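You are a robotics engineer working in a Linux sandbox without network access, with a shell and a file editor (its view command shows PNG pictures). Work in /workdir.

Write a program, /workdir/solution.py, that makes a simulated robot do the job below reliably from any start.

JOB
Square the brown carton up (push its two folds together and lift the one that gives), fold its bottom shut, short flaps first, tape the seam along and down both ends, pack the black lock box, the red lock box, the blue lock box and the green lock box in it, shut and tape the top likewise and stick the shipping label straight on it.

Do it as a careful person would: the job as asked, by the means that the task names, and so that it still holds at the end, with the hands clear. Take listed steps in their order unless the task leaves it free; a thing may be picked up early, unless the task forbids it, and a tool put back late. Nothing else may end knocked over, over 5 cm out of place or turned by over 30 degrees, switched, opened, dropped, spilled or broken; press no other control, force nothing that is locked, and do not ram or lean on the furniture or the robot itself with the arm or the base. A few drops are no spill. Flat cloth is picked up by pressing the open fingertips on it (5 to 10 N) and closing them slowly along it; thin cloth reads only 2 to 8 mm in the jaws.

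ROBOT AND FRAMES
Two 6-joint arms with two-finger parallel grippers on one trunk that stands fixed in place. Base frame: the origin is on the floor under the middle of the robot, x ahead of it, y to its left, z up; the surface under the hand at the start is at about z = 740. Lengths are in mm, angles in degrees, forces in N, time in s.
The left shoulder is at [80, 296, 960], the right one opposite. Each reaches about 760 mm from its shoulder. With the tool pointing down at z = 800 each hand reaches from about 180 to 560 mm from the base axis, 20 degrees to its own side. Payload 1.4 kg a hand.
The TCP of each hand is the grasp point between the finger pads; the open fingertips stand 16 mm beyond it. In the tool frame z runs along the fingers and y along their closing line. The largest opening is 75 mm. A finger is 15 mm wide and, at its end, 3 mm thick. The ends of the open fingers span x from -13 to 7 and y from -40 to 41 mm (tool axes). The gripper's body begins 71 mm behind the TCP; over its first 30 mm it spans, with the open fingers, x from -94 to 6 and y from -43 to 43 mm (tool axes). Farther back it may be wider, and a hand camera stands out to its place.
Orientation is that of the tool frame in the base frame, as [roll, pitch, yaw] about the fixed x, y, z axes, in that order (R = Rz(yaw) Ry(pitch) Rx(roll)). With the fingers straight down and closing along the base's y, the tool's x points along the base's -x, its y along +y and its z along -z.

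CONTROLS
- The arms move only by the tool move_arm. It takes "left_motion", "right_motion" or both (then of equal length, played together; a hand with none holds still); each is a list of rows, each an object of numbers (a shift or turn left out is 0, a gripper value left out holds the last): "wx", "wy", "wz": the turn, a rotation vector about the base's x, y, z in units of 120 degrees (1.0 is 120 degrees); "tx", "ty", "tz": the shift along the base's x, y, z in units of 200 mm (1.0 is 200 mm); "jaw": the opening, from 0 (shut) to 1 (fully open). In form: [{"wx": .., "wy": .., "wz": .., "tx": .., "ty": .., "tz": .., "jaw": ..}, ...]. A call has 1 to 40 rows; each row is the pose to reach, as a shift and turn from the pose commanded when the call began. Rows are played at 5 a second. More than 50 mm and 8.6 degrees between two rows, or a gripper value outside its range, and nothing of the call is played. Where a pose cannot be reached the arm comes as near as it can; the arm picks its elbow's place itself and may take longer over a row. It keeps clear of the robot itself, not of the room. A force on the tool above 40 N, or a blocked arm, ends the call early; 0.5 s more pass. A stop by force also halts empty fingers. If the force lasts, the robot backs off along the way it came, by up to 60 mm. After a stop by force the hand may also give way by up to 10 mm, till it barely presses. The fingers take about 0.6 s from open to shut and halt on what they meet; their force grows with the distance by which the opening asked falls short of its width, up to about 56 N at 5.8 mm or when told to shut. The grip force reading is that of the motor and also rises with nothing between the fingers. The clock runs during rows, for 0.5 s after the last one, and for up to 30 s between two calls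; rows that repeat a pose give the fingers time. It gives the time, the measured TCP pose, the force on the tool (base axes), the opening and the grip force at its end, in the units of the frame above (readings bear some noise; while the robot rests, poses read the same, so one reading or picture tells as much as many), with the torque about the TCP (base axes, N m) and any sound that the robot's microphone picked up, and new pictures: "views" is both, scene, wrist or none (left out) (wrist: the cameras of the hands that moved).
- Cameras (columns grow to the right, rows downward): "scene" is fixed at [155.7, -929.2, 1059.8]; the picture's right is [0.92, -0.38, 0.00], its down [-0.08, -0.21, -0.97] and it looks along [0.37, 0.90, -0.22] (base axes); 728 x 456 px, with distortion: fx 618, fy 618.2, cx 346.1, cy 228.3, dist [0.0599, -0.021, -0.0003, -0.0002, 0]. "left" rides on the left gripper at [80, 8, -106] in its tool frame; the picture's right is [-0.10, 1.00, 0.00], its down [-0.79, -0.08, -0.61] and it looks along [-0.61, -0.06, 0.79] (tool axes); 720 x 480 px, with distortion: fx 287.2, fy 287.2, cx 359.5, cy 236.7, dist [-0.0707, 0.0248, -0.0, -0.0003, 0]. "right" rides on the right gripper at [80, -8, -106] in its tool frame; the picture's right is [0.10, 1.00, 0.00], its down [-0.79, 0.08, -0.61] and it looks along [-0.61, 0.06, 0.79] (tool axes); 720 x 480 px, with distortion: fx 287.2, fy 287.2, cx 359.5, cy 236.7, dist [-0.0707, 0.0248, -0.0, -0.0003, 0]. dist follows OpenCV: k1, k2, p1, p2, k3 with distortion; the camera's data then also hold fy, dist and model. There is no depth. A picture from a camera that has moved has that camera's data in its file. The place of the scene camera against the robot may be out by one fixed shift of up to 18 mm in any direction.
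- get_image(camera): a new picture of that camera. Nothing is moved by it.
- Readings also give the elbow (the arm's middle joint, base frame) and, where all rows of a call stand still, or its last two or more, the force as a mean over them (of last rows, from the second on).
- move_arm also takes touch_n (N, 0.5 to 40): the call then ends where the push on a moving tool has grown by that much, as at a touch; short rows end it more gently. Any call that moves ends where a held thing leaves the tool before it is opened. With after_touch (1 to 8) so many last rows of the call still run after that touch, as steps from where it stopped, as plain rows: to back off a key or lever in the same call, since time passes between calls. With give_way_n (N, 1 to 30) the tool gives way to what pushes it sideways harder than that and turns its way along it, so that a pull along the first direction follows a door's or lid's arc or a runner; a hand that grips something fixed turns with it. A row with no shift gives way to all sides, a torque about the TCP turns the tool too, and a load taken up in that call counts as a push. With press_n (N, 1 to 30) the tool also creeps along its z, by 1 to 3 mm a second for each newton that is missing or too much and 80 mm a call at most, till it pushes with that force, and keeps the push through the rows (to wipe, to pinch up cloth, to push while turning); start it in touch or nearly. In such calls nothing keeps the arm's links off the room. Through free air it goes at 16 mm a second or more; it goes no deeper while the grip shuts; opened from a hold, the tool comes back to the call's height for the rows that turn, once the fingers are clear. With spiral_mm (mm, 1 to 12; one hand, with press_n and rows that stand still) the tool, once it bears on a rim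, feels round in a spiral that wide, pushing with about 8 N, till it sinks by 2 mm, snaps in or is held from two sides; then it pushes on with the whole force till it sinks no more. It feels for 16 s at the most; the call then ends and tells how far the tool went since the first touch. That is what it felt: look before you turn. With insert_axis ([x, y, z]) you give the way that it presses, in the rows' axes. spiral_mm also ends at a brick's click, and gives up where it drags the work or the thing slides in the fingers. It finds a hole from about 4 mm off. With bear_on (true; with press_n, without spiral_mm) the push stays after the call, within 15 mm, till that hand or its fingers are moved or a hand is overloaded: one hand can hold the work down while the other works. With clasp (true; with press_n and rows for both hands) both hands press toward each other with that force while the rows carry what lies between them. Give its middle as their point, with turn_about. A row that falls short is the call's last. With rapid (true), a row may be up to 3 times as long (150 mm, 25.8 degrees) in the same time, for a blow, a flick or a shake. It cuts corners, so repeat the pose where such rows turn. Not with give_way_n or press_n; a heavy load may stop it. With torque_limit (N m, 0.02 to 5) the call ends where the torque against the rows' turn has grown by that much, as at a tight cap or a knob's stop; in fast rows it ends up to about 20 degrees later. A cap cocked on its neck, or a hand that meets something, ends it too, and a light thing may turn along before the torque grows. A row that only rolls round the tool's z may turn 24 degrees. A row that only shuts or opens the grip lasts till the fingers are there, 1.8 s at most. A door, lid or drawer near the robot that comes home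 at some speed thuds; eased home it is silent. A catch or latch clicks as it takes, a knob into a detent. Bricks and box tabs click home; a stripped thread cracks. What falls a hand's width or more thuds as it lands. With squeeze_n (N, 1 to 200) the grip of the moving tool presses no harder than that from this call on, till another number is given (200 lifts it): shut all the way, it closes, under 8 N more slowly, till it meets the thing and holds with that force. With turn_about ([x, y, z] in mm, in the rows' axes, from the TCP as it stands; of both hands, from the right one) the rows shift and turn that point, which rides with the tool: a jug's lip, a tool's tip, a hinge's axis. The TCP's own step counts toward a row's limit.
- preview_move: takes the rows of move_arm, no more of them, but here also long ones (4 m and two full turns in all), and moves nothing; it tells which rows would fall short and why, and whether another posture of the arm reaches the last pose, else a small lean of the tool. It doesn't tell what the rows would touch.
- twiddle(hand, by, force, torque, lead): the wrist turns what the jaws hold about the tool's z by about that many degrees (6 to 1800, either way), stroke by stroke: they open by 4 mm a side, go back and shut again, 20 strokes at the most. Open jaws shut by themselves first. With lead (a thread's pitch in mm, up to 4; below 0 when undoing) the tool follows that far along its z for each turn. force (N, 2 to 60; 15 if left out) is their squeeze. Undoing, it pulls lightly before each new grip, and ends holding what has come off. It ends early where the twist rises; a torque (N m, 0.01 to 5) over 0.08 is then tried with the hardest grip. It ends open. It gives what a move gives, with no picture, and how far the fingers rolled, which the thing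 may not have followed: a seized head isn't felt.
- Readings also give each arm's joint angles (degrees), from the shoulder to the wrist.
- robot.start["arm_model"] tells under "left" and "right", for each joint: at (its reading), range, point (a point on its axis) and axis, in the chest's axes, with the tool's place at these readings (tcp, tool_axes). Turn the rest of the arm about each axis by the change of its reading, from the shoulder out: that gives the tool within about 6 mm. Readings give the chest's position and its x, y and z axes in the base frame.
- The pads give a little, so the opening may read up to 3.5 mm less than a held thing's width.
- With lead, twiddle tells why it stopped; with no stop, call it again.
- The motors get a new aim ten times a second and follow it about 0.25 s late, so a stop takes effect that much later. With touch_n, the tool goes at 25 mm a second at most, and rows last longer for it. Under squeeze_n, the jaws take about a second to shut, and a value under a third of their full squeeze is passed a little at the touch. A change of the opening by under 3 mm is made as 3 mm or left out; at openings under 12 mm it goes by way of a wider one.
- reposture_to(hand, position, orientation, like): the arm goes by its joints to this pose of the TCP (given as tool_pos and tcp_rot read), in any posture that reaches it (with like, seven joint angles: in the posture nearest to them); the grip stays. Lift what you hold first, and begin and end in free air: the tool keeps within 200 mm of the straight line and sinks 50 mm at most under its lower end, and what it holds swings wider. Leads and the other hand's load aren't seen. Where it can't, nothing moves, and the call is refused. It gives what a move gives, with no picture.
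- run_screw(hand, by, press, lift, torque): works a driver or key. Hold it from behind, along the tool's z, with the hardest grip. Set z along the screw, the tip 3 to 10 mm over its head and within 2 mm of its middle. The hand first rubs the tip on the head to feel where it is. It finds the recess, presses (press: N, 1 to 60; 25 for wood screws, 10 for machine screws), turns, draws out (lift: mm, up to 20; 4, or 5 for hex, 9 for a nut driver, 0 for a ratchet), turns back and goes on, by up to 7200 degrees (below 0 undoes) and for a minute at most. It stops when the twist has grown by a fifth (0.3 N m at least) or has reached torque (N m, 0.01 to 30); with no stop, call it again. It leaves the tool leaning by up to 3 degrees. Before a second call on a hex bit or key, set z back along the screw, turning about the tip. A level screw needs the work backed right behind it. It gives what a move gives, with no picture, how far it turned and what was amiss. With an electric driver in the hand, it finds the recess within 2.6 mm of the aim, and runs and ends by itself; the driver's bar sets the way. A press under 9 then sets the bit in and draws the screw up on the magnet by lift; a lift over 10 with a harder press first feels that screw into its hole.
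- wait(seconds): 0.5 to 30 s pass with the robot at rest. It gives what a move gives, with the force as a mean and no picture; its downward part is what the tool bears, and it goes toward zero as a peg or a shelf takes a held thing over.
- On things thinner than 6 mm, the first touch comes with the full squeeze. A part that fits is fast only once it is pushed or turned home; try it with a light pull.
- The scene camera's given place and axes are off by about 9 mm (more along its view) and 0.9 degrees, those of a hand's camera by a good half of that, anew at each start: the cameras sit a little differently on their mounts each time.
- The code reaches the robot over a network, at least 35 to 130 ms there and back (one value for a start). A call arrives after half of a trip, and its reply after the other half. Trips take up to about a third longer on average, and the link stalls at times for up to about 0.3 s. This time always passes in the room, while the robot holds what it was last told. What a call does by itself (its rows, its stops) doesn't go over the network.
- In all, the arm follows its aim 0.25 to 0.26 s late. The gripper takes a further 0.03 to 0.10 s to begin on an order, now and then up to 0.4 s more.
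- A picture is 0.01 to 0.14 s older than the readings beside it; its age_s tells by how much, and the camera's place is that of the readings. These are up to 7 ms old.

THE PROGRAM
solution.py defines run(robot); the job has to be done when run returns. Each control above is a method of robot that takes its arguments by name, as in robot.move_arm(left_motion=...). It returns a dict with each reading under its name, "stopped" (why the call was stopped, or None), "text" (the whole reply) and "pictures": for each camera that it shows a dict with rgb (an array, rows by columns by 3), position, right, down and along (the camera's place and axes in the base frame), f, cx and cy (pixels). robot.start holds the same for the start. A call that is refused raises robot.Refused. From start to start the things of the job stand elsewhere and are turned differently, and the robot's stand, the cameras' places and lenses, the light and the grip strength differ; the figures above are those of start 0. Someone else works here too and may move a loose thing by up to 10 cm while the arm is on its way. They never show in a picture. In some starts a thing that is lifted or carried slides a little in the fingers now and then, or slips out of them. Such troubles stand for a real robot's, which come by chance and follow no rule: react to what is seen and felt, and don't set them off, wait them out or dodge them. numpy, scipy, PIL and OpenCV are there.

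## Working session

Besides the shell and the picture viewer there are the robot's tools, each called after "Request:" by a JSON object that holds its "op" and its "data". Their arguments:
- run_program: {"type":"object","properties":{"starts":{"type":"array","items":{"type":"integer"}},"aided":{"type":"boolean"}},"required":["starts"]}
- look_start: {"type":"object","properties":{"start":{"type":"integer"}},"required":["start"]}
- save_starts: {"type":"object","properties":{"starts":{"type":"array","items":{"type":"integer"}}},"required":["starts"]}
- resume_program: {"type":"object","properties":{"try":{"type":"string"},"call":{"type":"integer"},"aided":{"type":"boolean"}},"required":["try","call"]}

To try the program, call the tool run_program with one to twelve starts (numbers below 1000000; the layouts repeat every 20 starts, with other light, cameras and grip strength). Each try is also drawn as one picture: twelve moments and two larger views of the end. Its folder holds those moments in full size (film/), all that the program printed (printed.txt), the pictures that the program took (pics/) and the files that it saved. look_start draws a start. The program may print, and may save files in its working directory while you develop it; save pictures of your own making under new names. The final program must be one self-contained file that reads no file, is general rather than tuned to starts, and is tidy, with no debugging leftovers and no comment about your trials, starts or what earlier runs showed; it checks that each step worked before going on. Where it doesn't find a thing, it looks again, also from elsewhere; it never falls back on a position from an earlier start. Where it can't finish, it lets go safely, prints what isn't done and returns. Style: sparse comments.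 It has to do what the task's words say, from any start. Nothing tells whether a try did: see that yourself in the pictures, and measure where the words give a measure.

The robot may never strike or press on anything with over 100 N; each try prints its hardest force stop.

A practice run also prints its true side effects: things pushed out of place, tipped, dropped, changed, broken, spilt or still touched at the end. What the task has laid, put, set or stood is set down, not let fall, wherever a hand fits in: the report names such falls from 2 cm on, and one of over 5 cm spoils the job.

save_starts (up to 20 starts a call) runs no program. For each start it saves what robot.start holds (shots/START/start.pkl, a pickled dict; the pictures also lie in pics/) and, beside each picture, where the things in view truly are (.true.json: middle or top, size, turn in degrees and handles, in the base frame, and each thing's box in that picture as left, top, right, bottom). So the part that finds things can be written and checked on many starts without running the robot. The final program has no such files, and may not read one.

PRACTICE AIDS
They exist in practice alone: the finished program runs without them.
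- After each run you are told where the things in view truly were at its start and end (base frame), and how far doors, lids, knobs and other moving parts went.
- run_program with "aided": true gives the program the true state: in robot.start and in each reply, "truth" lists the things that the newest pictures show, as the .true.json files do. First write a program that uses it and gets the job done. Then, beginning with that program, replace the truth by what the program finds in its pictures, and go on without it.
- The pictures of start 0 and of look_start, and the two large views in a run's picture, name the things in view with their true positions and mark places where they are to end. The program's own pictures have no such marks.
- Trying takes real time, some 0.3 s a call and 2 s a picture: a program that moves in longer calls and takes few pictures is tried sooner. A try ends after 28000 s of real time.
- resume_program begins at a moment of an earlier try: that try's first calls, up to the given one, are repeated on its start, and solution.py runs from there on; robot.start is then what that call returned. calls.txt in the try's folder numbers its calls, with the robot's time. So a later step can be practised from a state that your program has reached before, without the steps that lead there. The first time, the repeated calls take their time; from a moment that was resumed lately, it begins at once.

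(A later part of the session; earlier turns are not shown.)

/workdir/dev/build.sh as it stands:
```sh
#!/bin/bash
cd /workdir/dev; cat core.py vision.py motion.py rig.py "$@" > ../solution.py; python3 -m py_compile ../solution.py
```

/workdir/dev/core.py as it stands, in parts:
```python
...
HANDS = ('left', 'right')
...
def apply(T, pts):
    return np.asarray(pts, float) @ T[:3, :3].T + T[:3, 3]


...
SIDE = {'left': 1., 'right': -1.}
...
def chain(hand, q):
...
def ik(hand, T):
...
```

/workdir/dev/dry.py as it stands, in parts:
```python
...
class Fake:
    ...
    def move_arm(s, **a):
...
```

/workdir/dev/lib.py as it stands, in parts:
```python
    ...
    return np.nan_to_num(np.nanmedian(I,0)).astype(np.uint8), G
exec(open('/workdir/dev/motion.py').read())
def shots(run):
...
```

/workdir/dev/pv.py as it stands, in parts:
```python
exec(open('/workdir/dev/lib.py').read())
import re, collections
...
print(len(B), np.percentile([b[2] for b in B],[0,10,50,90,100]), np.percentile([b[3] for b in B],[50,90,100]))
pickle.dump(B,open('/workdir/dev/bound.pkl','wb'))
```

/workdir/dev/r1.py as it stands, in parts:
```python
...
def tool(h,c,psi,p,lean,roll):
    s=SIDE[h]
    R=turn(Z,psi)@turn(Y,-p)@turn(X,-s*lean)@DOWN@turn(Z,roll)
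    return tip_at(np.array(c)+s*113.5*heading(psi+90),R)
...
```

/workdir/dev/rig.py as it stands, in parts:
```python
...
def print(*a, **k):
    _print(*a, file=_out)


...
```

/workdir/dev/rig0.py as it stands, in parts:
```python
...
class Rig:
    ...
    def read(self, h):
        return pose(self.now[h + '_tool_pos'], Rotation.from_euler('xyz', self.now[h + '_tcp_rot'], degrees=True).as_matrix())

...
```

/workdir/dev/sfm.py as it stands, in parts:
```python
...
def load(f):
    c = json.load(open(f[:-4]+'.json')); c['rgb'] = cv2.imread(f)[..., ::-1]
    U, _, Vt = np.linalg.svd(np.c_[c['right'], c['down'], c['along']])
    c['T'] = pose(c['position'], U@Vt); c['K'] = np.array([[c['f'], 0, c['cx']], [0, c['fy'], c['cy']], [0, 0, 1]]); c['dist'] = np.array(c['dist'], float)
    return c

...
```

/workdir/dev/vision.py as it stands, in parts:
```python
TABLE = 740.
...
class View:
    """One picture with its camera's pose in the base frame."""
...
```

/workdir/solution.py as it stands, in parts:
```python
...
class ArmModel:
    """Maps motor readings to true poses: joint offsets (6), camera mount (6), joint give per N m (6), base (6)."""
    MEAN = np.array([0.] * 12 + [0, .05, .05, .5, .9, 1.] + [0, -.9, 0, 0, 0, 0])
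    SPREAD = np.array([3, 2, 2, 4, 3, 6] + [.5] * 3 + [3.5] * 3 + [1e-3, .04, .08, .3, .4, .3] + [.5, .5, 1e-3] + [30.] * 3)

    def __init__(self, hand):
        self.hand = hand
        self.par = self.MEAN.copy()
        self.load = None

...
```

```bash
cd /workdir; cat > dev/pv2.py <<'EOF'
exec(open('/workdir/dev/lib.py').read())
B=pickle.load(open('/workdir/dev/bound.pkl','rb'))
# link, a, b, r   (left arm; y mirrored for the right)
C=[(1,(0,0,0),(0,0,264),35,'upper'),(2,(0,-20,0),(0,20,0),38,'elbow'),(2,(60,0,60),(245,0,60),28,'fore'),(3,(0,-15,0),(0,15,0),33,'j4'),
   (3,(74,0,40),(74,0,65),30,'j5'),(6,(-44,0,-115),(-44,0,-170),31,'motor'),(6,(-80,-32,-76),(-80,32,-76),14,'railA'),(6,(-8,-32,-76),(-8,32,-76),14,'railB'),
   (6,(-44,-32,-76),(-44,32,-76),14,'railC'),(6,(-84,0,-96),(-84,0,-96),14,'box'),(6,(88,8,-116),(88,8,-116),22,'cam'),(6,(-20,0,-118),(70,0,-118),5,'stalk')]
for s in (1,-1):
    C+=[(6,(0,39*s,12),(0,48*s,-60),8,'fA'),(6,(-10,40*s,0),(-90,48*s,-55),8,'fB'),(6,(-5,50*s,-55),(-80,50*s,-58),12,'fC')]
def segs(h,T,C):
    F=chain(h,ik(h,T)[0]); m=np.array([1,SIDE[h],1])
    return np.array([[apply(F[l],np.array(a)*m),apply(F[l],np.array(b)*m)] for l,a,b,r,n in C])
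def pts(S): 
    a=np.linspace(0,1,9)[None,:,None]
    return S[:,:1]*(1-a)+S[:,1:]*a
Dm=[]
for L,R,_,_ in B:
    a,b=pts(segs('left',L,C)),pts(segs('right',R,C))
    Dm.append(np.linalg.norm(a[:,None,:,None]-b[None,:,None],axis=-1).min((2,3)))
Dm=np.array(Dm); r0=np.array([c[3] for c in C],float); names=[c[4] for c in C]; U=sorted(set(names)); idx=np.array([U.index(n) for n in names])
def gap(d):
    r=r0+d[idx]; return Dm-r[:,None]-r[None]
g=gap(np.zeros(len(U))); print(np.percentile(g.min((1,2)),[1,10,50,90,99]))
f=least_squares(lambda d: np.r_[gap(d).min((1,2))/3,(d-d.mean())/30],np.full(len(U),10.),loss='soft_l1')
g=gap(f.x); e=g.min((1,2)); print(np.percentile(e,[1,10,50,90,99]))
w=np.array([np.unravel_index(x.argmin(),x.shape) for x in g])
for i,n in enumerate(U):
    k=(idx[w]==i).any(1); print(n,round(f.x[i],1),k.sum(), np.percentile(e[k],[5,50,95]) if k.any() else '')
EOF
python3 dev/pv2.py
```

```text
[-32.9 -23.4  -8.9  11.5  19.5]
[-10.6  -5.3  -0.3  10.6  20.5]
box -5.6 24 [-8.1 -0.5 19.4]
cam -10.8 40 [-6.5  0.5  7.8]
elbow 4.6 1 [0.1 0.1 0.1]
fA -4.8 83 [-4.5  0.1 18.6]
fB -4.3 147 [-5.9 -0.1 15.7]
fC -8.7 69 [-4.8 -0.3 15.7]
fore 20.1 18 [-9.  -0.1 20. ]
j4 8.2 31 [-8.7 -0.5 13.1]
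j5 7.6 224 [-8.5  0.7 15.3]
motor -28.6 2 [-1.4 -0.5  0.5]
railA -10.0 39 [-4.5 -0.2 13.8]
railB -11.1 17 [-3.7 -0.5 11.1]
railC -12.3 20 [-2.3 -0.2  9.3]
stalk -1.1 27 [-5.6  0.5 12.5]
upper -4.5 0 
```

```bash
cd /workdir; cat > dev/pv3.py <<'EOF'
exec(open('/workdir/dev/lib.py').read())
import re
B=pickle.load(open('/workdir/dev/bound.pkl','rb'))
D=pickle.load(open('/workdir/runs/017_start1/prev.pkl','rb'))
free=[(L,Rs[-1]) for L,Rs,t in D if t.startswith('every')]
C=[(2,(60,0,60),(245,0,60),35,'fore'),(3,(0,-15,0),(0,15,0),35,'j4'),(3,(0,0,0),(74,0,50),30,'l3'),
   (3,(74,0,30),(74,0,65),35,'j5'),(6,(-44,0,-115),(-44,0,-170),25,'motor'),(6,(-80,-32,-76),(-80,32,-76),10,'railA'),(6,(-8,-32,-76),(-8,32,-76),10,'railB'),
   (6,(88,8,-116),(88,8,-116),14,'cam'),(6,(-20,0,-118),(70,0,-118),5,'stalk'),
   (6,(0,39,12),(0,48,-60),5,'fA'),(6,(-10,40,0),(-90,48,-55),5,'fB'),(6,(0,-39,12),(0,-48,-60),5,'fA'),(6,(-10,-40,0),(-90,-48,-55),5,'fB')]
link=np.array([c[0] for c in C])
def frames(S): return [np.array([chain(h,ik(h,s[k])[0]) for s in S])[:,link] for k,h in enumerate(HANDS)]
FB,FF=frames(B),frames(free)
def segdist(a,b):
    p,u,q,v=a[...,0,:],a[...,1,:]-a[...,0,:],b[...,0,:],b[...,1,:]-b[...,0,:]
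    w=p-q; A=(u*u).sum(-1)+1e-6; Bb=(u*v).sum(-1); Cc=(v*v).sum(-1)+1e-6; d=(u*w).sum(-1); e=(v*w).sum(-1)
    s=np.clip((Bb*e-Cc*d)/(A*Cc-Bb*Bb+1e-6),0,1); t=np.clip((Bb*s+e)/Cc,0,1); s=np.clip((Bb*t-d)/A,0,1)
    return np.linalg.norm(w+s[...,None]*u-t[...,None]*v,axis=-1)
def gap(x,F):
    x=x.reshape(-1,7); E=x[:,:6].reshape(-1,2,3); S=[]
    for k,h in enumerate(HANDS):
        S.append(np.einsum('ncij,cej->ncei',F[k][...,:3,:3],E*[1,SIDE[h],1])+F[k][:,:,None,:3,3])
    return segdist(S[0][:,:,None],S[1][:,None])-x[:,6,None]-x[:,6]
x0=np.array([[*c[1],*c[2],c[3]] for c in C],float).ravel()
f=least_squares(lambda x: np.r_[gap(x,FB).min((1,2))/2,np.minimum(gap(x,FF).min((1,2)),0)/2,(x-x0)/20],x0,loss='soft_l1',max_nfev=40)
g=gap(f.x,FB); e=g.min((1,2)); print(np.percentile(e,[1,10,50,90,99]))
w=np.array([np.unravel_index(x.argmin(),x.shape) for x in g])
for i,c in enumerate(C):
    k=(w==i).any(1); print(c[4],f.x.reshape(-1,7)[i].round(),k.sum(), np.percentile(e[k],[5,50,95]) if k.any() else '')
EOF
time python3 dev/pv3.py
```

```text
[-7.6 -3.3  0.2  4.2 12.1]
fore [ 61.   9.  79. 241.  -2.  63.  45.] 26 [-5.5  0.4  7.8]
j4 [ 25. -13.   1.   0.  15.  -0.  33.] 28 [-5.5  0.1  3.8]
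l3 [-8.  6.  9. 58.  7. 63. 39.] 51 [-5.6  0.3  4.3]
j5 [ 77.   4. -10.  74.  -3.  75.  30.] 241 [-5.8 -0.1  6.9]
motor [ -88.   -6. -124.  -33.  -29. -196.    3.] 24 [-2.3  0.   4.4]
railA [-100.  -36.  -82.  -88.   53.  -73.    2.] 50 [-2.6  0.5  8.1]
railB [-18. -69. -73.  -1.  41. -73.   1.] 43 [-1.7  0.1  4. ]
cam [ 102.    4. -119.   81.   -6. -118.    5.] 50 [-4.9  0.1  6. ]
stalk [ -49.  -13. -100.   84.   11. -137.   -0.] 23 [-2.8  0.2  3. ]
fA [ 14.  45.  24.  -2.  41. -64.   1.] 18 [-1.1 -0.3  3. ]
fB [  1.  38.  -3. -98.  52. -51.   1.] 48 [-3.   0.2  4.8]
fA [  0. -33.  25.  -2. -69. -65.   1.] 63 [-2.2  0.5  5.6]
fB [-18. -49.  -5. -97. -62. -57.   1.] 101 [-3.6  0.4  8.8]
real	1m19.244s
user	1m9.091s
sys	0m12.941s
```

```bash
cd /workdir; cat dev/lay.py; python3 dev/lay.py; ls -t v | head -3
```

```text
exec(open('/workdir/dev/lib.py').read())
ims=[]
for s in range(20):
    T=truth0(s); k=.3
    im=np.full((int(900*k),int(1300*k),3),255,np.uint8)
    px=lambda P: np.c_[(600-P[:,1])*k,(900-P[:,0])*k].astype(np.int32)
    for x in range(0,900,100): cv2.polylines(im,[px(np.array([[x,600],[x,-700]]))],0,(225,)*3)
    for y in range(-700,600,100): cv2.polylines(im,[px(np.array([[0,y],[900,y]]))],0,(225,)*3 if y else (150,)*3)
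    def rect(c,yaw,x0,x1,y0,y1,col):
        F=pose(c,turn(Z,yaw)); cv2.fillPoly(im,[px(apply(F,[[x0,y0,0],[x1,y0,0],[x1,y1,0],[x0,y1,0]]))],col)
    for h in (300,-300): cv2.circle(im,tuple(px(np.array([[60,h]]))[0].tolist()),int(485*k),(200,200,255))
    rect([0,0,0],0,0,130,-400,400,(120,)*3)
    for n,t in T.items():
        if n=='brown carton': rect(t['centre'],t['yaw'],-110,260,-121,121,(120,170,210))
        elif 'lock box' in n and 'centre' in t and 'goal' not in n: rect(t['centre'],t['yaw'],-47,47,-28,28,{'bla':(0,0,0),'red':(0,0,220),'blu':(220,60,0),'gre':(0,150,0)}[n[:3]])
        elif 'label' in n: rect(t['centre'],t['yaw'],-60,60,-22,96,(90,)*3); rect(t['centre'],t['yaw'],-38,38,-57,57,(220,220,220))
        elif 'gun' in n:
            F=pose(t['centre'],turn(Z,t['yaw'])); rect(t['centre'],t['yaw'],-153,0,-31,-8,(255,100,0)); rect(t['centre'],t['yaw'],60,153,-63,-30,(0,120,255))
            cv2.circle(im,tuple(px(apply(F,[[35,7,0]]))[0].tolist()),int(54*k),(0,120,255),-1)
        elif 'carton' not in n and 'size' in t: rect(t['centre'],t['yaw'],-t['size'][0]/2,t['size'][0]/2,-t['size'][1]/2,t['size'][1]/2,(200,100,200)); 
    cv2.putText(im,str(s),(4,16),0,.6,(0,0,0),2); cv2.rectangle(im,(0,0),im.shape[1::-1],(0,0,0))
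    ims.append(im)
sheet(ims,4)
m.png
n.png
s0.png
```

View /workdir/v/m.png

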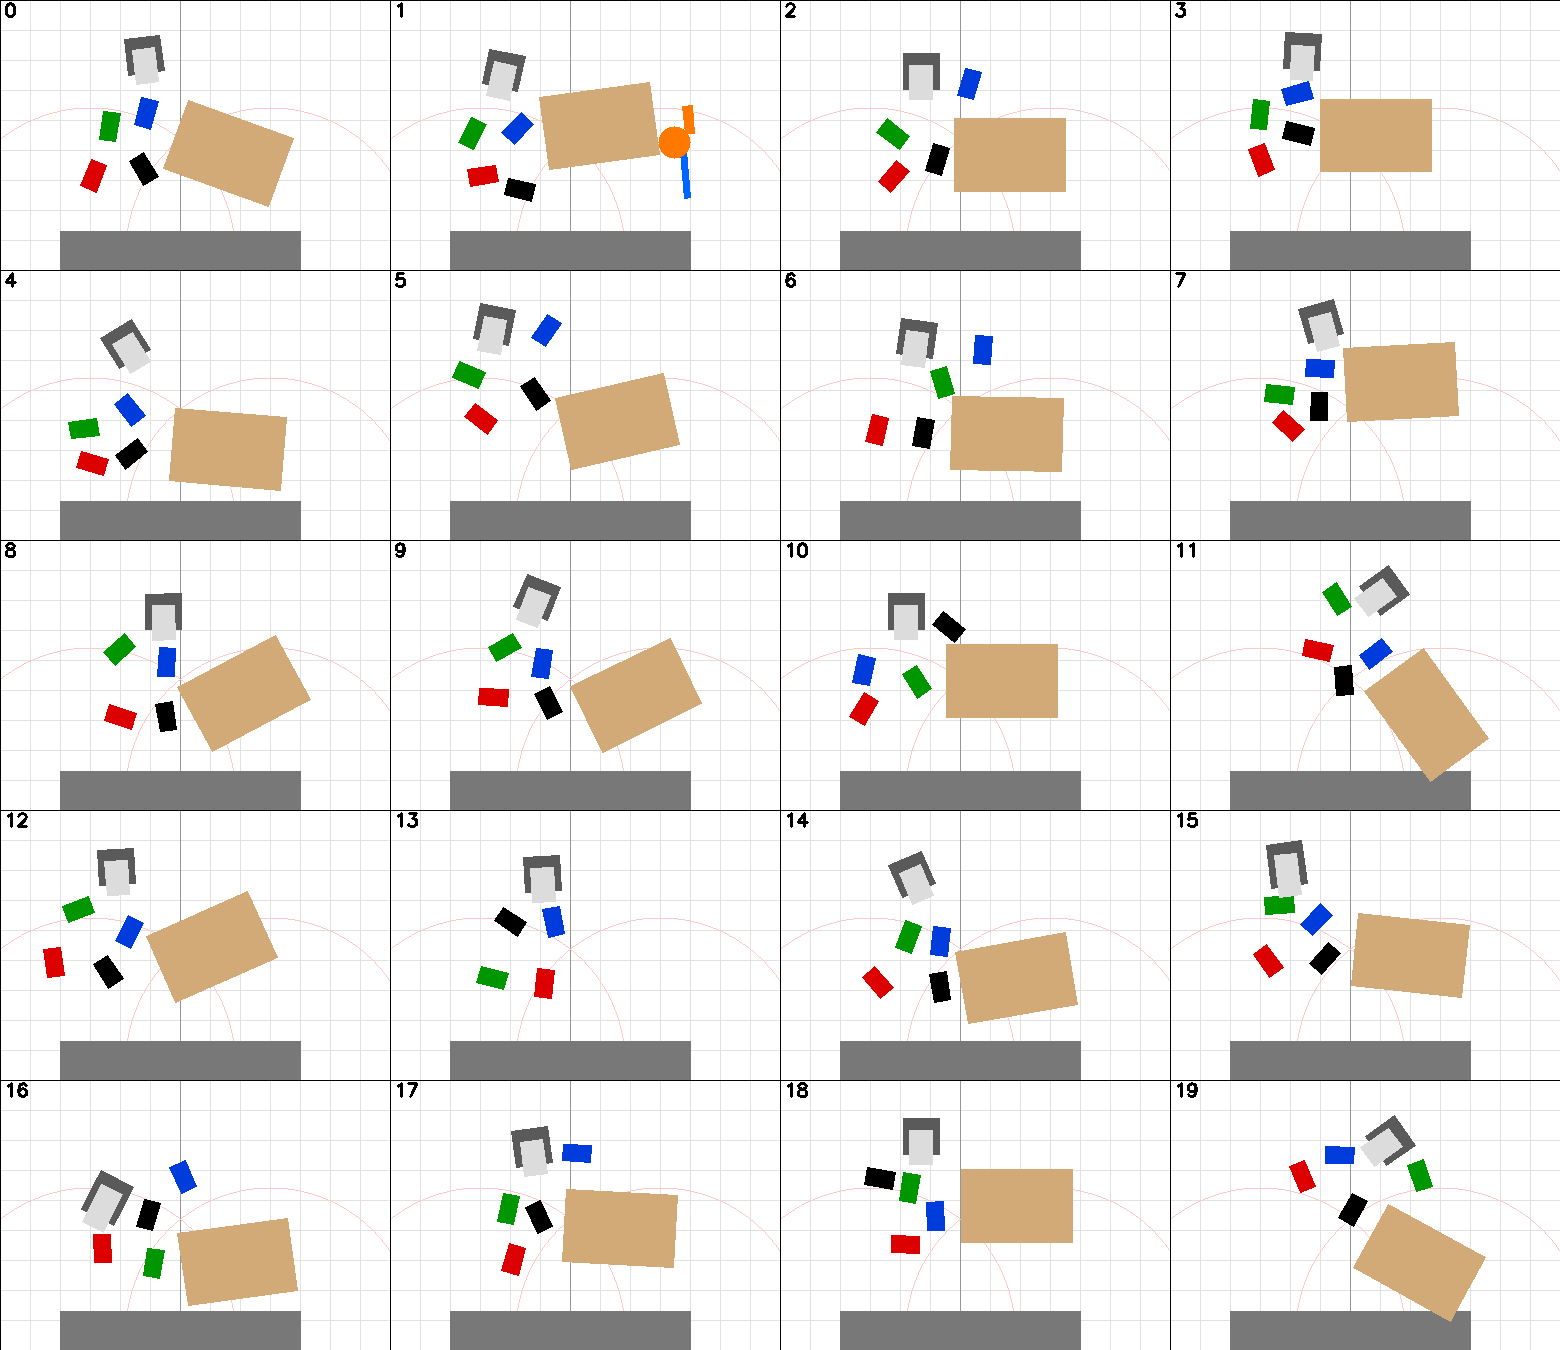

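```bash
cd /workdir/dev; cp core.py core_old.py; cp motion.py motion_old.py; cat > core.py <<'EOF'
import numpy as np
import cv2
from scipy.optimize import least_squares
from scipy.sparse.csgraph import dijkstra
from scipy.spatial.transform import Rotation

HANDS = ('left', 'right')
X, Y, Z = np.eye(3)
norm = np.linalg.norm


def unit(v):
    return np.asarray(v, float) / norm(v, axis=-1, keepdims=True)


def turn(axis, deg=None):
    v = np.asarray(axis, float) if deg is None else unit(axis) * np.asarray(deg, float)[..., None]
    return Rotation.from_rotvec(v.reshape(-1, 3), degrees=True).as_matrix().reshape(v.shape + (3,))


def rotvec(R):
    return Rotation.from_matrix(R.reshape(-1, 3, 3)).as_rotvec(degrees=True).reshape(R.shape[:-1])


def pose(p=(0, 0, 0), R=np.eye(3)):
    p = np.asarray(p, float)
    T = np.zeros(np.broadcast_shapes(p.shape[:-1], R.shape[:-2]) + (4, 4))
    T[..., :3, :3], T[..., :3, 3], T[..., 3, 3] = R, p, 1
    return T


def inv(T):
    R = T[..., :3, :3].swapaxes(-1, -2)
    return pose(-(R @ T[..., :3, 3:])[..., 0], R)


def apply(T, pts):
    pts = np.asarray(pts, float)
    if T.ndim == 2:
        return pts @ T[:3, :3].T + T[:3, 3]
    return (T[..., :3, :3] @ pts[..., None])[..., 0] + T[..., :3, 3]


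def shifted(T, d):
    return pose(T[..., :3, 3] + d, T[..., :3, :3])


def blend(A, B, a):
    a = np.asarray(a, float)[..., None]
    return pose(A[:3, 3] * (1 - a) + B[:3, 3] * a, turn(a * rotvec(B[:3, :3] @ A[:3, :3].T)) @ A[:3, :3])


def apart(A, B):
    cos = ((A[..., :3, :3] * B[..., :3, :3]).sum((-1, -2)) - 1) / 2
    return norm(A[..., :3, 3] - B[..., :3, 3], axis=-1), np.degrees(np.arccos(np.clip(cos, -1, 1)))


def axes(z, x=None, y=None):
    z = unit(z)
    if x is not None:
        y = np.cross(z, x)
    x = unit(np.cross(y, z))
    return np.c_[x, np.cross(z, x), z]


def heading(deg):
    return np.array([np.cos(np.radians(deg)), np.sin(np.radians(deg)), 0.])


def bearing(v):
    return np.degrees(np.arctan2(v[1], v[0]))


def wrap(deg, period=360.):
    return (deg + period / 2) % period - period / 2


def combinations(*values):
    return [a.ravel() for a in np.meshgrid(*values, indexing='ij')]


DOWN = axes(-Z, x=-X)
LOW = np.array([-148., -88, 2, -88, 2, -118])
HIGH = np.array([173., 118, 175, 88, 178, 118])
SIDE = {'left': 1., 'right': -1.}
WRIST_TO_TCP = np.array([44., 0., 166.3])


def hinge(p, k, deg):
    T = np.zeros(np.shape(deg) + (4, 4))
    i, j = (k + 1) % 3, (k + 2) % 3
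    T[..., i, i] = T[..., j, j] = np.cos(np.radians(deg))
    T[..., j, i] = np.sin(np.radians(deg))
    T[..., i, j] = -T[..., j, i]
    T[..., k, k], T[..., :3, 3], T[..., 3, 3] = 1, p, 1
    return T


FLANGE = pose(R=turn(Y, 90)) @ pose(WRIST_TO_TCP)


def chain(hand, q):
    """The frames of an arm's six links and of its tool."""
    s, q = SIDE[hand], np.moveaxis(q, -1, 0)
    out = [hinge([60, 300 * s, 960], 2, -s * q[0])]
    for joint in (([20, 0, 0], 1, q[1]), ([0, 0, 264], 1, q[2] - 90), ([245, 0, 60], 1, q[3]),
                  ([74, 0, 0], 2, s * (q[4] - 90)), ([0, 0, 0], 0, -s * q[5])):
        out.append(out[-1] @ hinge(*joint))
    return out + [out[-1] @ FLANGE]


def fk(hand, q):
    return chain(hand, q)[-1]


def ik(hand, T):
    """Joint angles for a tool pose, and by how much (mm) the arm could still stretch."""
    s = SIDE[hand]
    x, y, z = np.moveaxis(apply(T, -WRIST_TO_TCP) - [60, 300 * s, 960], -1, 0)
    yaw = np.arctan2(y, x)
    L = hinge(0, 2, -np.degrees(yaw)) @ T
    side = np.arcsin(np.clip(L[..., 1, 2], -1, 1))
    pitch = np.arctan2(-L[..., 2, 2], L[..., 0, 2])
    roll = np.arctan2(L[..., 1, 0], L[..., 1, 1])
    r, z = np.hypot(x, y) - 20 - 74 * np.cos(pitch), z + 74 * np.sin(pitch)
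    d, fore = np.hypot(r, z), np.hypot(245, 60)
    spare = 264 + fore - d
    d = np.clip(d, 20, 264 + fore)
    q1 = np.arctan2(r, z) - np.arccos(np.clip((264 ** 2 + d * d - fore ** 2) / (528 * d), -1, 1))
    q2 = np.arccos(np.clip((d * d - 264 ** 2 - fore ** 2) / (528 * fore), -1, 1)) + np.arctan2(60, 245)
    q = np.degrees(np.stack([-s * yaw, q1, q2, wrap(pitch - q1 - q2 + np.pi / 2, 2 * np.pi), np.pi / 2 + s * side, -s * roll], -1))
    return q, spare


LINK_MASSES = ((1, [0, 0, 132], 1.47), (2, [122, 0, 50], .98), (3, [50, 0, 20], .47), (4, [20, 0, 0], .4),
               (5, [90, 0, 0], .5), (6, [80, 0, -106], .08))


def joint_axes(hand, frames):
    s = SIDE[hand]
    local = (-s * Z, Y, Y, Y, s * Z, -s * X)
    return np.stack([T[..., :3, :3] @ a for T, a in zip(frames, local)], -2), np.stack([T[..., :3, 3] for T in frames[:6]], -2)


def weight_torques(hand, q, load=None):
    frames = chain(hand, q)
    A, O = joint_axes(hand, frames)
    tau = 0
    for link, centre, mass in LINK_MASSES + ((load,) if load else ()):
        r = apply(frames[link], centre)[..., None, :] - O
        tau = tau + 9.81e-3 * mass * (A[..., 1] * r[..., 0] - A[..., 0] * r[..., 1]) * (np.arange(6) <= link)
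    return tau


class ArmModel:
    """Maps motor readings to true poses: joint offsets (6), camera mount (6), joint give per N m (6), base (6)."""
    MEAN = np.array([0.] * 12 + [0, .05, .05, .5, .9, 1.] + [0, -.9, 0, 0, 0, 0])
    SPREAD = np.array([3, 2, 2, 4, 3, 6] + [.5] * 3 + [3.5] * 3 + [1e-3, .04, .08, .3, .4, .3] + [.5, .5, 1e-3] + [30.] * 3)

    def __init__(self, hand):
        self.hand = hand
        self.par = self.MEAN.copy()
        self.load = None

    def base(self):
        foot = pose([60, 300 * SIDE[self.hand], 960])
        return foot @ pose(self.par[21:], turn(self.par[18:21])) @ inv(foot)

    def error(self, q):
        return self.par[:6] + self.par[12:18] * weight_torques(self.hand, q, self.load)

    def placed(self, q):
        return self.base() @ fk(self.hand, q + self.error(q))

    def true(self, read):
        return self.placed(ik(self.hand, read)[0])

    def joints(self, true):
        q = ik(self.hand, inv(self.base()) @ true)[0]
        return q - self.error(q - self.par[:6])

    def room(self, true):
        """Degrees left to the nearest joint limit; negative where the pose is out of reach."""
        q, spare = ik(self.hand, inv(self.base()) @ true)
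        q = q - self.par[:6]
        return np.min([(q - LOW).min(-1), (HIGH - q).min(-1), np.where(spare < 0, spare - 8, 99), q[..., 2] - 22], 0)

    def camera(self, read, told):
        mount = inv(read) @ told
        return self.true(read) @ mount @ pose(self.par[9:12], turn(self.par[6:9]))
EOF
cat > space.py <<'EOF'


def finger_balls(width):
    rows = ((14, 2, 4.5, -4), (7, 2.5, 4, -11), (0, 3, 3.5, -17), (-10, 4.5, 2, -26), (-21, 6, .5, -35), (-39, 10, -3, -58), (-56, 12, -5, -88))
    return np.array([[x, s * (width / 2 + r), z, r] for z, r, a, b in rows for x in np.linspace(a, b, int((a - b) / (r + 9)) + 2) for s in (1, -1)])


def hand_balls(hand, width):
    """Spheres (x, y, z, radius) that cover the gripper and its camera, in the tool frame."""
    rail = [[x, y, -76, 11] for x in np.linspace(-84, -4, 5) for y in (-33, -11, 11, 33)]
    motor = [[-44, 0, z, 30] for z in (-112, -138, -166)] + [[-84, 0, -96, 14]]
    camera = [[x, 4 * SIDE[hand], -118, 7] for x in (-5, 15, 35, 55)] + [[88, 8 * SIDE[hand], -116, 21]]
    return np.r_[finger_balls(width), rail, motor, camera]


LINK_BALLS = ((1, [[0, 0, z, 42] for z in (70, 135, 200, 264)]), (2, [[x, 0, 63, 41] for x in (50, 100, 150, 200, 240)]),
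              (3, [[0, 0, 0, 42], [30, 0, 35, 39], [58, 0, 63, 39], [74, 0, 35, 30], [74, 0, 75, 30]]))


def balls(hand, T, on_tool):
    frames = chain(hand, ik(hand, T)[0])[:6] + [T]
    parts = [(frames[link][..., None, :, :], np.array(b, float)) for link, b in LINK_BALLS + ((6, on_tool),)]
    return np.concatenate([apply(F, b[:, :3]) for F, b in parts], -2), np.concatenate([b[:, 3] for F, b in parts])


def block(T, lo, hi):
    lo, hi = np.array(lo, float), np.array(hi, float)
    return T @ pose((lo + hi) / 2), (hi - lo) / 2


def block_gap(P, r, frame, half):
    d = np.abs(apply(inv(frame), P)) - half
    return (norm(np.maximum(d, 0), axis=-1) + np.minimum(d.max(-1), 0) - r).min(-1)


def ball_gap(P, r, Q, s):
    d = (P * P).sum(-1)[..., None] + (Q * Q).sum(-1)[..., None, :] - 2 * P @ Q.swapaxes(-1, -2)
    return (np.sqrt(np.maximum(d, 0)) - r[:, None] - s).min((-1, -2))


FURNITURE = {'table': block(pose(), [-500, -1500, 0], [1500, 1500, TABLE]),
             'platform': block(pose(), [-200, -420, 0], [130, 420, 900]),
             'trunk': block(pose(), [-200, -200, 900], [90, 200, 1500])}
EOF
cat > t_sp.py <<'EOF'
exec(open('/workdir/dev/core_old.py').read()); old=dict(globals())
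import types
O={}; exec(open('/workdir/dev/core_old.py').read(),O)
exec(open('/workdir/dev/lib.py').read()); exec(open('/workdir/dev/space.py').read())
import time,re
q=np.random.default_rng(0).uniform([-60,-20,30,-80,10,-100],[60,60,140,80,170,100],(200,6))
for h in HANDS:
    T=fk(h,q); print(np.abs(T[5]-O['fk'](h,q[5])).max(), np.median(np.abs(ik(h,T)[0]-q).max(1)), np.abs(weight_torques(h,q)[7]-O['weight_torques'](h,q[7])).max())
B=pickle.load(open('bound.pkl','rb')); L=np.array([b[0] for b in B]); R=np.array([b[1] for b in B])
t=time.time(); g=ball_gap(*balls('left',L,hand_balls('left',75)),*balls('right',R,hand_balls('right',75))); print(time.time()-t,len(hand_balls('left',75)),np.percentile(g,[0,1,10,50,90,99,100]))
for L,Rs,t in pickle.load(open('/workdir/runs/017_start1/prev.pkl','rb')):
    m=re.search(r'right hand would fall short: row[^(]*\(row (\d+): ([^;]*); short by ([\d.]+) mm and ([\d.]+)',t)
    if m and 'body' in m[2] and int(m[1])>3:
        T=Rs[int(m[1])-3]; P,r=balls('right',T,hand_balls('right',75)); print(T[:3,3],ik('right',T)[0],[round(block_gap(P,r,*b)) for b in FURNITURE.values()], round(ball_gap(P[:9],r[:9],P[14:],r[14:])))
EOF
python3 t_sp.py
```

```text
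2.842170943040401e-14 4.263256414560601e-14 2.7755575615628914e-17
2.842170943040401e-14 4.263256414560601e-14 2.7755575615628914e-17
0.10051274299621582 79 [-39.9 -31.6 -20.3  -8.    4.9  11.7  46.2]
[291.3  84.5 841.7] [ 71.4  26.7 134.1 -34.7 111.  -63.7] [59, 25, -37] 6
[ 208.1 -210.4  808.2] [ 22.1  15.6 134.2  54.4  66.2 -96.5] [38, 30, 40] 9
[ 192.8 -284.   850.3] [  1.7  -5.3 142.6  49.9  81.9 -15.1] [88, 44, 58] 9
[ 235.9 -303.7  831.5] [ -6.6 -26.1 160.4  22.7  81.5 -10.7] [73, -21, 47] 9
[161.7  21.6 873.4] [ 62.4  21.5 105.   53.3  83.4  65.8] [115, 21, -26] 9
[ 163.6 -341.2  964.6] [-31.1 -41.8 134.1  72.9  82.9  -3. ] [204, 47, -23] -16
[ 255.5 -129.   820.5] [ 37.1 -10.6 161.   -6.5  93.1  39. ] [52, -29, 21] 8
[308.7  19.5 819. ] [ 56.6  18.  136.7 -11.3 115.5  86.6] [42, 22, -12] 8
[ 300.4 -147.6  833.7] [ -2.1  25.8 157.9 -45.4  26.2  37.5] [50, 28, 62] 5
[ 160.1 -343.2  920.9] [-61.8 -17.1 139.8  71.7  71.9  22.8] [158, -2, 7] 8
[ 223.8 -353.5  949.6] [-31.8 -42.4 141.1  53.2  71.3 -17.5] [188, 70, -25] 9
[ 290.9 -243.1  798.1] [  2.3  -6.3 165.1 -10.7  83.9  43.2] [26, 15, 58] 8
[ 199.  -406.4  866. ] [-51.7  10.1 127.4  58.5  72.1 -11. ] [97, 38, 83] 9
[ 222.4 -328.2 1013.9] [-60.1 -30.  131.6  77.3  33.5 -28.9] [234, 79, -39] -14
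[137.2 -67.5 884.3] [ 76.4 -21.8 147.1  29.1 110.3  63.9] [118, -7, -60] 9
[ 195.1 -232.6 1016. ] [ 43.9 -68.3 139.1  57.1 104.2  -5.9] [204, 44, 16] 1
[307.6  -6.6 799.8] [ 59.1  23.  128.7  -3.7 117.6  22.6] [38, 29, -16] 8
```

```bash
cd /workdir/dev; cat > t_sp2.py <<'EOF'
exec(open('/workdir/dev/lib.py').read()); exec(open('/workdir/dev/space.py').read())
import re
free=[];hit=[]
for L,Rs,t in pickle.load(open('/workdir/runs/017_start1/prev.pkl','rb')):
    if 'left hand' in t: continue
    m=re.search(r'right hand would fall short: row[^(]*\(row (\d+): ([^;]*); short by ([\d.]+) mm and ([\d.]+)',t)
    n=int(m[1])-3 if m else len(Rs)
    free+=Rs[:max(n,0)][::2]
    if m and 'body' in m[2] and n>0: hit.append(Rs[n])
P,r=balls('right',np.array(free),hand_balls('right',75))
F=np.c_[P.reshape(-1,3),np.tile(r,len(P))]
print(len(free))
for z in range(780,1300,40):
    row=[]
    for y in range(-480,120,40):
        k=(abs(F[:,2]-z)<20)&(abs(F[:,1]-y)<20)
        row.append('%4d'%(F[k,0]-F[k,3]).min() if k.any() else '   .')
    print(z,' '.join(row))
print('    ',' '.join('%4d'%y for y in range(-480,120,40)))
P,r=balls('right',np.array(hit),hand_balls('right',75))
for p in P:
    k=np.argmin(p[4:,0]-r[4:])+4; print(k,p[k],r[k])
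EOF
python3 t_sp2.py
```

```text
8643
780  254  229  197  190  179  188  209  184  178  174  168  219  216  226  213
820  221  166  178  181  169  170  182  203  176  169  161  209  208  212  177
860  131  120  145  160  161  170  147   96  149  124  180  131  161  136  171
900   97  171   74   78  129  139  135   94   63   79  101   95  105  131   98
940   81   65   70   91  129  107   88  125   90  -24   80   73   76  131   81
980   94   91   74    3  -27  -28   48   91   93   17   36   56   54   65   64
1020  136   82 -113 -142 -149 -150 -139 -116   70   71   34   24   44   91   85
1060  -77 -160 -180 -200 -209 -210 -193 -195 -165    5    4   25   44   71   55
1100  -80 -153 -172 -189 -186 -193 -175 -163 -131  -93   25   26   38   44   56
1140  -59 -149 -149 -158 -169 -163 -159 -143  -62   34   45   37  102  100   47
1180  -32  -57 -126 -147 -163 -140 -114  -96 -108   32   35   78   88   98   97
1220  102  -68  -71  -91 -109 -113  -84   23   36   30   67   77   86   87   91
1260  273  160  122  -47  -66  -64   18   26   47   60   74  149  146  110   97
     -480 -440 -400 -360 -320 -280 -240 -200 -160 -120  -80  -40    0   40   80
4 [ 128.5  -96.7 1169.3] 41.0
4 [ 136.  -297.7 1228.8] 41.0
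4 [  43.7 -298.1 1207.2] 41.0
92 [ 85.4  12.  997.3] 21.0
4 [ -28.7 -246.5 1217.8] 41.0
4 [ 100.7 -269.2 1207.1] 41.0
4 [ 158.9 -149.9 1192.9] 41.0
4 [  68.7 -316.3 1238.4] 41.0
4 [ -24.1 -247.9 1209.8] 41.0
92 [ 119.7 -401.4  988.2] 21.0
4 [  35.  -256.4 1240.4] 41.0
92 [  11.2 -116.4  939.1] 21.0
4 [ -83.2 -437.6 1133.7] 41.0
4 [ 163.7 -126.4 1188.9] 41.0
```

```bash
cd /workdir/dev; python3 - <<'EOF'
s=open('space.py').read()
s=s[:s.index('FURNITURE')]+'''FURNITURE = {'table': block(pose(), [-500, -1500, 0], [1500, 1500, TABLE]),
             'platform': block(pose(), [-200, -420, 0], [145, 420, 905]),
             'trunk': block(pose(), [-200, -200, 900], [30, 200, 1500]),
             'left foot': block(pose([60, 300, 900]), [-55, -55, 0], [55, 55, 100]),
             'right foot': block(pose([60, -300, 900]), [-55, -55, 0], [55, 55, 100])}
'''
open('space.py','w').write(s)
EOF
cat > motion.py <<'EOF'


STIFFNESS = np.array([80., 80, 80, 10, 10, 10])
STICTION = np.array([.25, .7, .6, .65, .6, .45])
TIP = np.array([-1.5, 0, 16.5])


class Failed(Exception):
    pass


def facing(yaw=0, tilt=0, side=0, roll=0):
    """Tool axes: fingers down, tilted forward, swung to the left, rolled, and all that turned about the vertical."""
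    return turn(Z, yaw) @ turn(X, side) @ turn(-Y, tilt) @ DOWN @ turn(Z, roll)


def tip_at(p, R, point=TIP):
    return pose(np.asarray(p, float) - R @ point, R)


class Arm(ArmModel):
    """An arm's wanted joints, with the leads that make up for joint friction and for the force to be exerted."""

    def __init__(self, hand, read):
        super().__init__(hand)
        self.read = self.aim = read
        self.q = ik(hand, read)[0]
        self.lead, self.push, self.point = np.zeros(6), np.zeros(3), TIP
        self.width, self.held = 75., np.zeros((0, 4))

    @property
    def now(self):
        return self.true(self.read)

    @property
    def goal(self):
        return self.placed(self.q)

    @property
    def tip(self):
        return apply(self.now, self.point)

    def balls(self, T, width=None):
        return balls(self.hand, T, np.r_[hand_balls(self.hand, self.width if width is None else width), self.held])

    def lever(self, q):
        frames = chain(self.hand, q)
        A, O = joint_axes(self.hand, frames)
        return np.cross(A, apply(frames[6], self.point) - O) / 1000

    def borne(self, q):
        return weight_torques(self.hand, q) - weight_torques(self.hand, q, self.load) if self.load else 0

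    def step(self, q, push):
        self.lead = np.clip(self.lead + 2 * (q - self.q), -.8 * STICTION, .8 * STICTION)
        self.q, self.push = q, push
        torque = self.lever(q) @ push + self.borne(q)
        return fk(self.hand, np.clip(q + self.lead + np.degrees(torque / STIFFNESS), LOW, HIGH))

    def exerted(self):
        """The force on the surroundings, from how far the joints trail their aim."""
        q = ik(self.hand, self.read)[0]
        torque = STIFFNESS * np.radians(ik(self.hand, self.aim)[0] - q - self.lead) - self.borne(q)
        w = 1 / (STIFFNESS * np.radians(STICTION))
        return np.linalg.lstsq(self.lever(q) * w[:, None], torque * w, rcond=None)[0]

    def rest(self):
        self.aim, self.q = self.read, ik(self.hand, self.read)[0]
        self.lead, self.push = np.zeros(6), np.zeros(3)

    def within_reach(self, T):
        room = self.room(T)
        if room.min() < 0:
            raise Failed(f'the {self.hand} hand cannot reach {T[room.argmin(), :3, 3].round()}')
        return self.joints(T)


class Body:
    """Both arms, moved in the true base frame."""

    def __init__(self, robot):
        self.robot, self.reply = robot, robot.start
        self.arms = {h: Arm(h, self.reading(h)) for h in HANDS}
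        self.left, self.right = self.arms['left'], self.arms['right']
        self.blocks = dict(FURNITURE)

    def reading(self, h):
        return pose(self.reply[h + '_tool_pos'], Rotation.from_euler('xyz', self.reply[h + '_tcp_rot'], degrees=True).as_matrix())

    def take(self, reply):
        self.reply = reply
        for h, arm in self.arms.items():
            arm.read, arm.width = self.reading(h), reply[h + '_gripper_width']

    def view(self, h):
        arm = self.arms[h]
        view = View(self.reply['pictures'][h], h, arm.read, arm.width)
        view.T = arm.camera(view.read, view.told)
        return view

    def other(self, h):
        return self.right if h == 'left' else self.left

    def arm_gap(self, left, right, widths=(None, None)):
        """Room between the arms, both as they truly stand and as the robot's own guard reckons."""
        pairs = list(zip((self.left, self.right), (left, right), widths))
        true = [arm.balls(T, w) for arm, T, w in pairs]
        read = [arm.balls(fk(arm.hand, arm.joints(T)), w) for arm, T, w in pairs]
        return np.minimum(ball_gap(*true[0], *true[1]), ball_gap(*read[0], *read[1]) - 10)

    def clearance(self, h, T, skip=(), width=None, alone=False):
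        P, r = self.arms[h].balls(T, width)
        gaps = [block_gap(P[..., 4:, :], r[4:], *b) for name, b in self.blocks.items() if not name.startswith(skip)]
        gaps.append(ball_gap(P[..., :4, :], r[:4], P[..., 9:, :], r[9:]) + 10)
        if not alone:
            gaps.append(ball_gap(P, r, *self.other(h).balls(self.other(h).goal)) - 15)
        return np.min(gaps, 0)

    def play(self, paths, jaw=None, push=None, hold=0, views=None, **options):
        n = max(len(p) for p in paths.values())
        aims = {}
        for h, path in paths.items():
            arm = self.arms[h]
            before, after = arm.push, np.asarray((push or {}).get(h, arm.push), float)
            aims[h] = [arm.step(path[min(i, len(path) - 1)], before + (after - before) * min(1, (i + 1) / n)) for i in range(n + hold)]
        rows, last = [], {h: self.arms[h].aim for h in paths}
        for i in range(n + hold):
            parts = int(max(max(np.array(apart(last[h], aims[h][i])) / [49, 8.4]) for h in paths)) + 1
            rows += [{h: blend(last[h], aims[h][i], (k + 1) / parts) for h in paths} for k in range(parts)]
            last = rows[-1]
        for k in range(0, len(rows), 40):
            args = dict(options, views=views) if views and k + 40 >= len(rows) else dict(options)
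            for h in paths:
                arm, args[h + '_motion'] = self.arms[h], []
                A = arm.aim
                for row in rows[k:k + 40]:
                    arm.aim = T = row[h]
                    v = np.r_[rotvec(T[:3, :3] @ A[:3, :3].T) / 120, (T[:3, 3] - A[:3, 3]) / 200]
                    args[h + '_motion'].append(dict(zip(('wx', 'wy', 'wz', 'tx', 'ty', 'tz'), map(float, v))))
                    if h in (jaw or {}):
                        args[h + '_motion'][-1]['jaw'] = float(np.clip(jaw[h] / 75, 0, 1))
            self.take(self.robot.move_arm(**args))
            if self.reply['stopped'] or any('out of reach' in key for key in self.reply):
                for h in paths:
                    self.arms[h].rest()
                return False
        return True

    def go(self, left=None, right=None, speed=150., spin=38., **options):
        """Straight moves through the given poses; two hands keep step with each other."""
        goals = {h: np.concatenate([[self.arms[h].goal], np.reshape(g, (-1, 4, 4))]) for h, g in zip(HANDS, (left, right)) if g is not None}
        steps = [apart(g[:-1], g[1:]) for g in goals.values()]
        times = np.r_[0, np.cumsum(np.max([np.maximum(d / speed, a / spin) for d, a in steps], 0) + 1e-4)]
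        at = np.interp(np.linspace(0, times[-1], int(5 * times[-1]) + 2)[1:], times, np.arange(len(times)))
        index = np.minimum(at.astype(int), len(times) - 2)
        return self.play({h: self.arms[h].within_reach(np.array([blend(g[i], g[i + 1], a - i) for i, a in zip(index, at)]))
                          for h, g in goals.items()}, **options)

    def stay(self, *hands, **options):
        return self.play({h: [self.arms[h].q] for h in hands}, **options)

    def between(self, h, a, b, speed=230., spin=40.):
        T = fk(h, np.linspace(a, b, 11))
        d, turned = apart(T[:-1], T[1:])
        return np.linspace(a, b, int(50 * max(d.max() / speed, turned.max() / spin)) + 2)[1:]

    def route(self, h, goal, skip=(), width=None):
        """A free way in joint space: the shortest path through a random road map, checked edge by edge."""
        arm, rng = self.arms[h], np.random.default_rng(0)
        ends = np.array([arm.goal, goal])
        a, b = arm.q, arm.within_reach(ends[1:])[0]
        clear = lambda q: self.clearance(h, arm.placed(q), skip, width)
        need = min(22, clear(np.array([a, b])).min() - 2)
        if clear(self.between(h, a, b, 80, 20)).min() >= need:
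            return self.between(h, a, b)
        near = np.concatenate([shifted(ends, up * Z - back * ends[:, :3, 2]) for up in (0, 40, 100, 180) for back in (0, 60)])[2:]
        loose = a + (b - a) * rng.random((250, 1)) + rng.normal(0, 1, (250, 6)) * rng.uniform(5, 35, (250, 1))
        nodes = np.r_[arm.joints(near[arm.room(near) > 0]), loose[((loose > LOW + 5) & (loose < HIGH - 8)).all(1) & (loose[:, 2] > 25)]]
        nodes = np.r_[[a, b], nodes[clear(nodes) > need]]
        cost = norm((nodes[:, None] - nodes) * [2, 2, 1.5, 1, 1, .7], axis=-1) + 12
        checked = set()
        for attempt in range(400):
            before = dijkstra(cost, indices=1, return_predecessors=True)[1]
            if before[0] < 0:
                break
            path = [0]
            while path[-1] != 1:
                path.append(before[path[-1]])
            for i, j in zip(path, path[1:]):
                if (i, j) not in checked and clear(self.between(h, nodes[i], nodes[j], 80, 20)).min() < need:
                    cost[i, j] = cost[j, i] = 0
                    break
                checked.add((i, j))
            else:
                return np.concatenate([self.between(h, nodes[i], nodes[j]) for i, j in zip(path, path[1:])])
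        raise Failed(f'no free way for the {h} hand to {goal[:3, 3].round()}')

    def travel(self, left=None, right=None, skip=(), **options):
        """Free moves round all known things; both hands at once where their ways stay apart."""
        goals = {h: g for h, g in zip(HANDS, (left, right)) if g is not None}
        widths = {h: max(self.arms[h].width, options.get('jaw', {}).get(h, 0)) for h in goals}
        if len(goals) == 1:
            return self.play({h: self.route(h, g, skip, widths[h]) for h, g in goals.items()}, **options)
        first = max(HANDS, key=lambda h: self.clearance(h, goals[h], skip))
        second, arm = self.other(first).hand, self.arms[first]
        paths, q = {first: self.route(first, goals[first], skip, widths[first])}, arm.q
        try:
            arm.q = paths[first][-1]
            paths[second] = self.route(second, goals[second], skip, widths[second])
        finally:
            arm.q = q
        for delay in range(0, len(paths[first]) + 4, 4):
            both = {first: paths[first], second: np.r_[np.tile(self.arms[second].q, (delay, 1)), paths[second]]}
            rows = np.arange(max(map(len, both.values())))
            gap = self.arm_gap(*[self.arms[h].placed(both[h][np.minimum(rows, len(both[h]) - 1)]) for h in HANDS])
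            if gap.min() >= min(25, gap[0], gap[-1]) - 2:
                break
        return self.play(both, **options)
EOF
sed -i 's/cat core.py vision.py motion.py/cat core.py vision.py space.py motion.py/' build.sh
sed -i "s#^exec(open('/workdir/dev/motion.py').read())#exec(open('/workdir/dev/space.py').read()); exec(open('/workdir/dev/motion.py').read())#" lib.py
cat >> lib.py <<'EOF'
class NoRobot:
    start={'left_tool_pos':[317,236,955],'left_tcp_rot':[180,0,180],'right_tool_pos':[317,-99,961],'right_tcp_rot':[180,0,180]}
def model():
    b=Body(NoRobot)
    for a in b.arms.values(): a.par[:]=0; a.par[12:18]=ArmModel.MEAN[12:18]
    return b
EOF
cat > r2.py <<'EOF'
exec(open('/workdir/dev/lib.py').read())
g=model()
# clasp: carton frame x fwd, y left; tool leaning into the end wall
def clasp_R(h,lean,pitch,cam):
    n=-SIDE[h]*Y; u=turn(-Y,pitch)@-Z
    z=np.cos(np.radians(lean))*u+np.sin(np.radians(lean))*n
    return axes(z,x=cam*n)
P=np.arange(-60,121,5)
for c,yaw in [((390,-160),0),((390,-160),-15),((420,-130),-15),((450,-130),0),((420,-130),-25),((400,-100),0),((450,-100),-15)]:
  print(c,yaw)
  C=pose([*c,875],turn(Z,yaw))
  for h in HANDS:
    out=[]
    for cam,leans in ((1,(45,55,65)),(-1,(58,65,75))):
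      for lean in leans:
        T=np.array([C@tip_at(SIDE[h]*110*Y,clasp_R(h,lean,p,cam)) for p in P])
        ok=(g.arms[h].room(T)>5)&(g.clearance(h,T,width=30,alone=True)>10)
        q=ik(h,T)[0]; ok[1:]&=np.abs(np.diff(q,axis=0)).max(1)<25
        runs=[r for r in ''.join('x' if o else ' ' for o in ok).split()]
        if runs:
            r=max(runs,key=len); i=''.join('x' if o else ' ' for o in ok).index(r); out.append(f'{cam*lean}:{P[i]}..{P[i+len(r)-1]}')
    print('  ',h,*out)
EOF
python3 r2.py
```

```text
(390, -160) 0
   left 45:55..70 55:50..70 65:55..70 -58:-60..70 -65:-60..70 -75:-60..65
   right 45:-15..80 55:-15..80 65:-5..75
(390, -160) -15
   left 45:-25..80 55:-30..85 65:-40..90 -58:-20..75 -65:-30..75 -75:-45..80
   right 45:-35..65 55:-35..75 65:-40..80 -58:-30..55 -65:-25..35
(420, -130) -15
   left 45:-15..80 55:-20..85 65:-30..90 -58:-15..80 -65:-20..80 -75:-30..85
   right 45:-35..65 55:-40..70 65:-45..75 -58:-35..55 -65:-35..65 -75:-35..70
(450, -130) 0
   left 45:40..75 55:40..80 65:45..80 -58:-40..75 -65:-55..75 -75:-60..70
   right 45:-15..80 55:-10..85 65:-5..75 -58:-5..20 -65:80..85
(420, -130) -25
   left 45:0..90 55:0..95 65:0..95 -58:0..85 -65:0..85 -75:5..90
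   right 45:-50..45 55:-55..60 65:-60..60 -58:-50..40 -65:-55..40 -75:-60..45
(400, -100) 0
   left 45:35..70 55:35..70 65:40..70 -58:-50..65 -65:-60..65 -75:-60..60
   right 45:-25..75 55:-25..80 65:-25..85 -58:-20..75 -65:-15..0
(450, -100) -15
   left 45:-10..85 55:-15..90 65:-15..95 -58:-5..80 -65:-10..85 -75:-15..85
   right 45:-35..65 55:-40..70 65:-50..70 -58:-35..65 -65:-40..65 -75:-45..65
```

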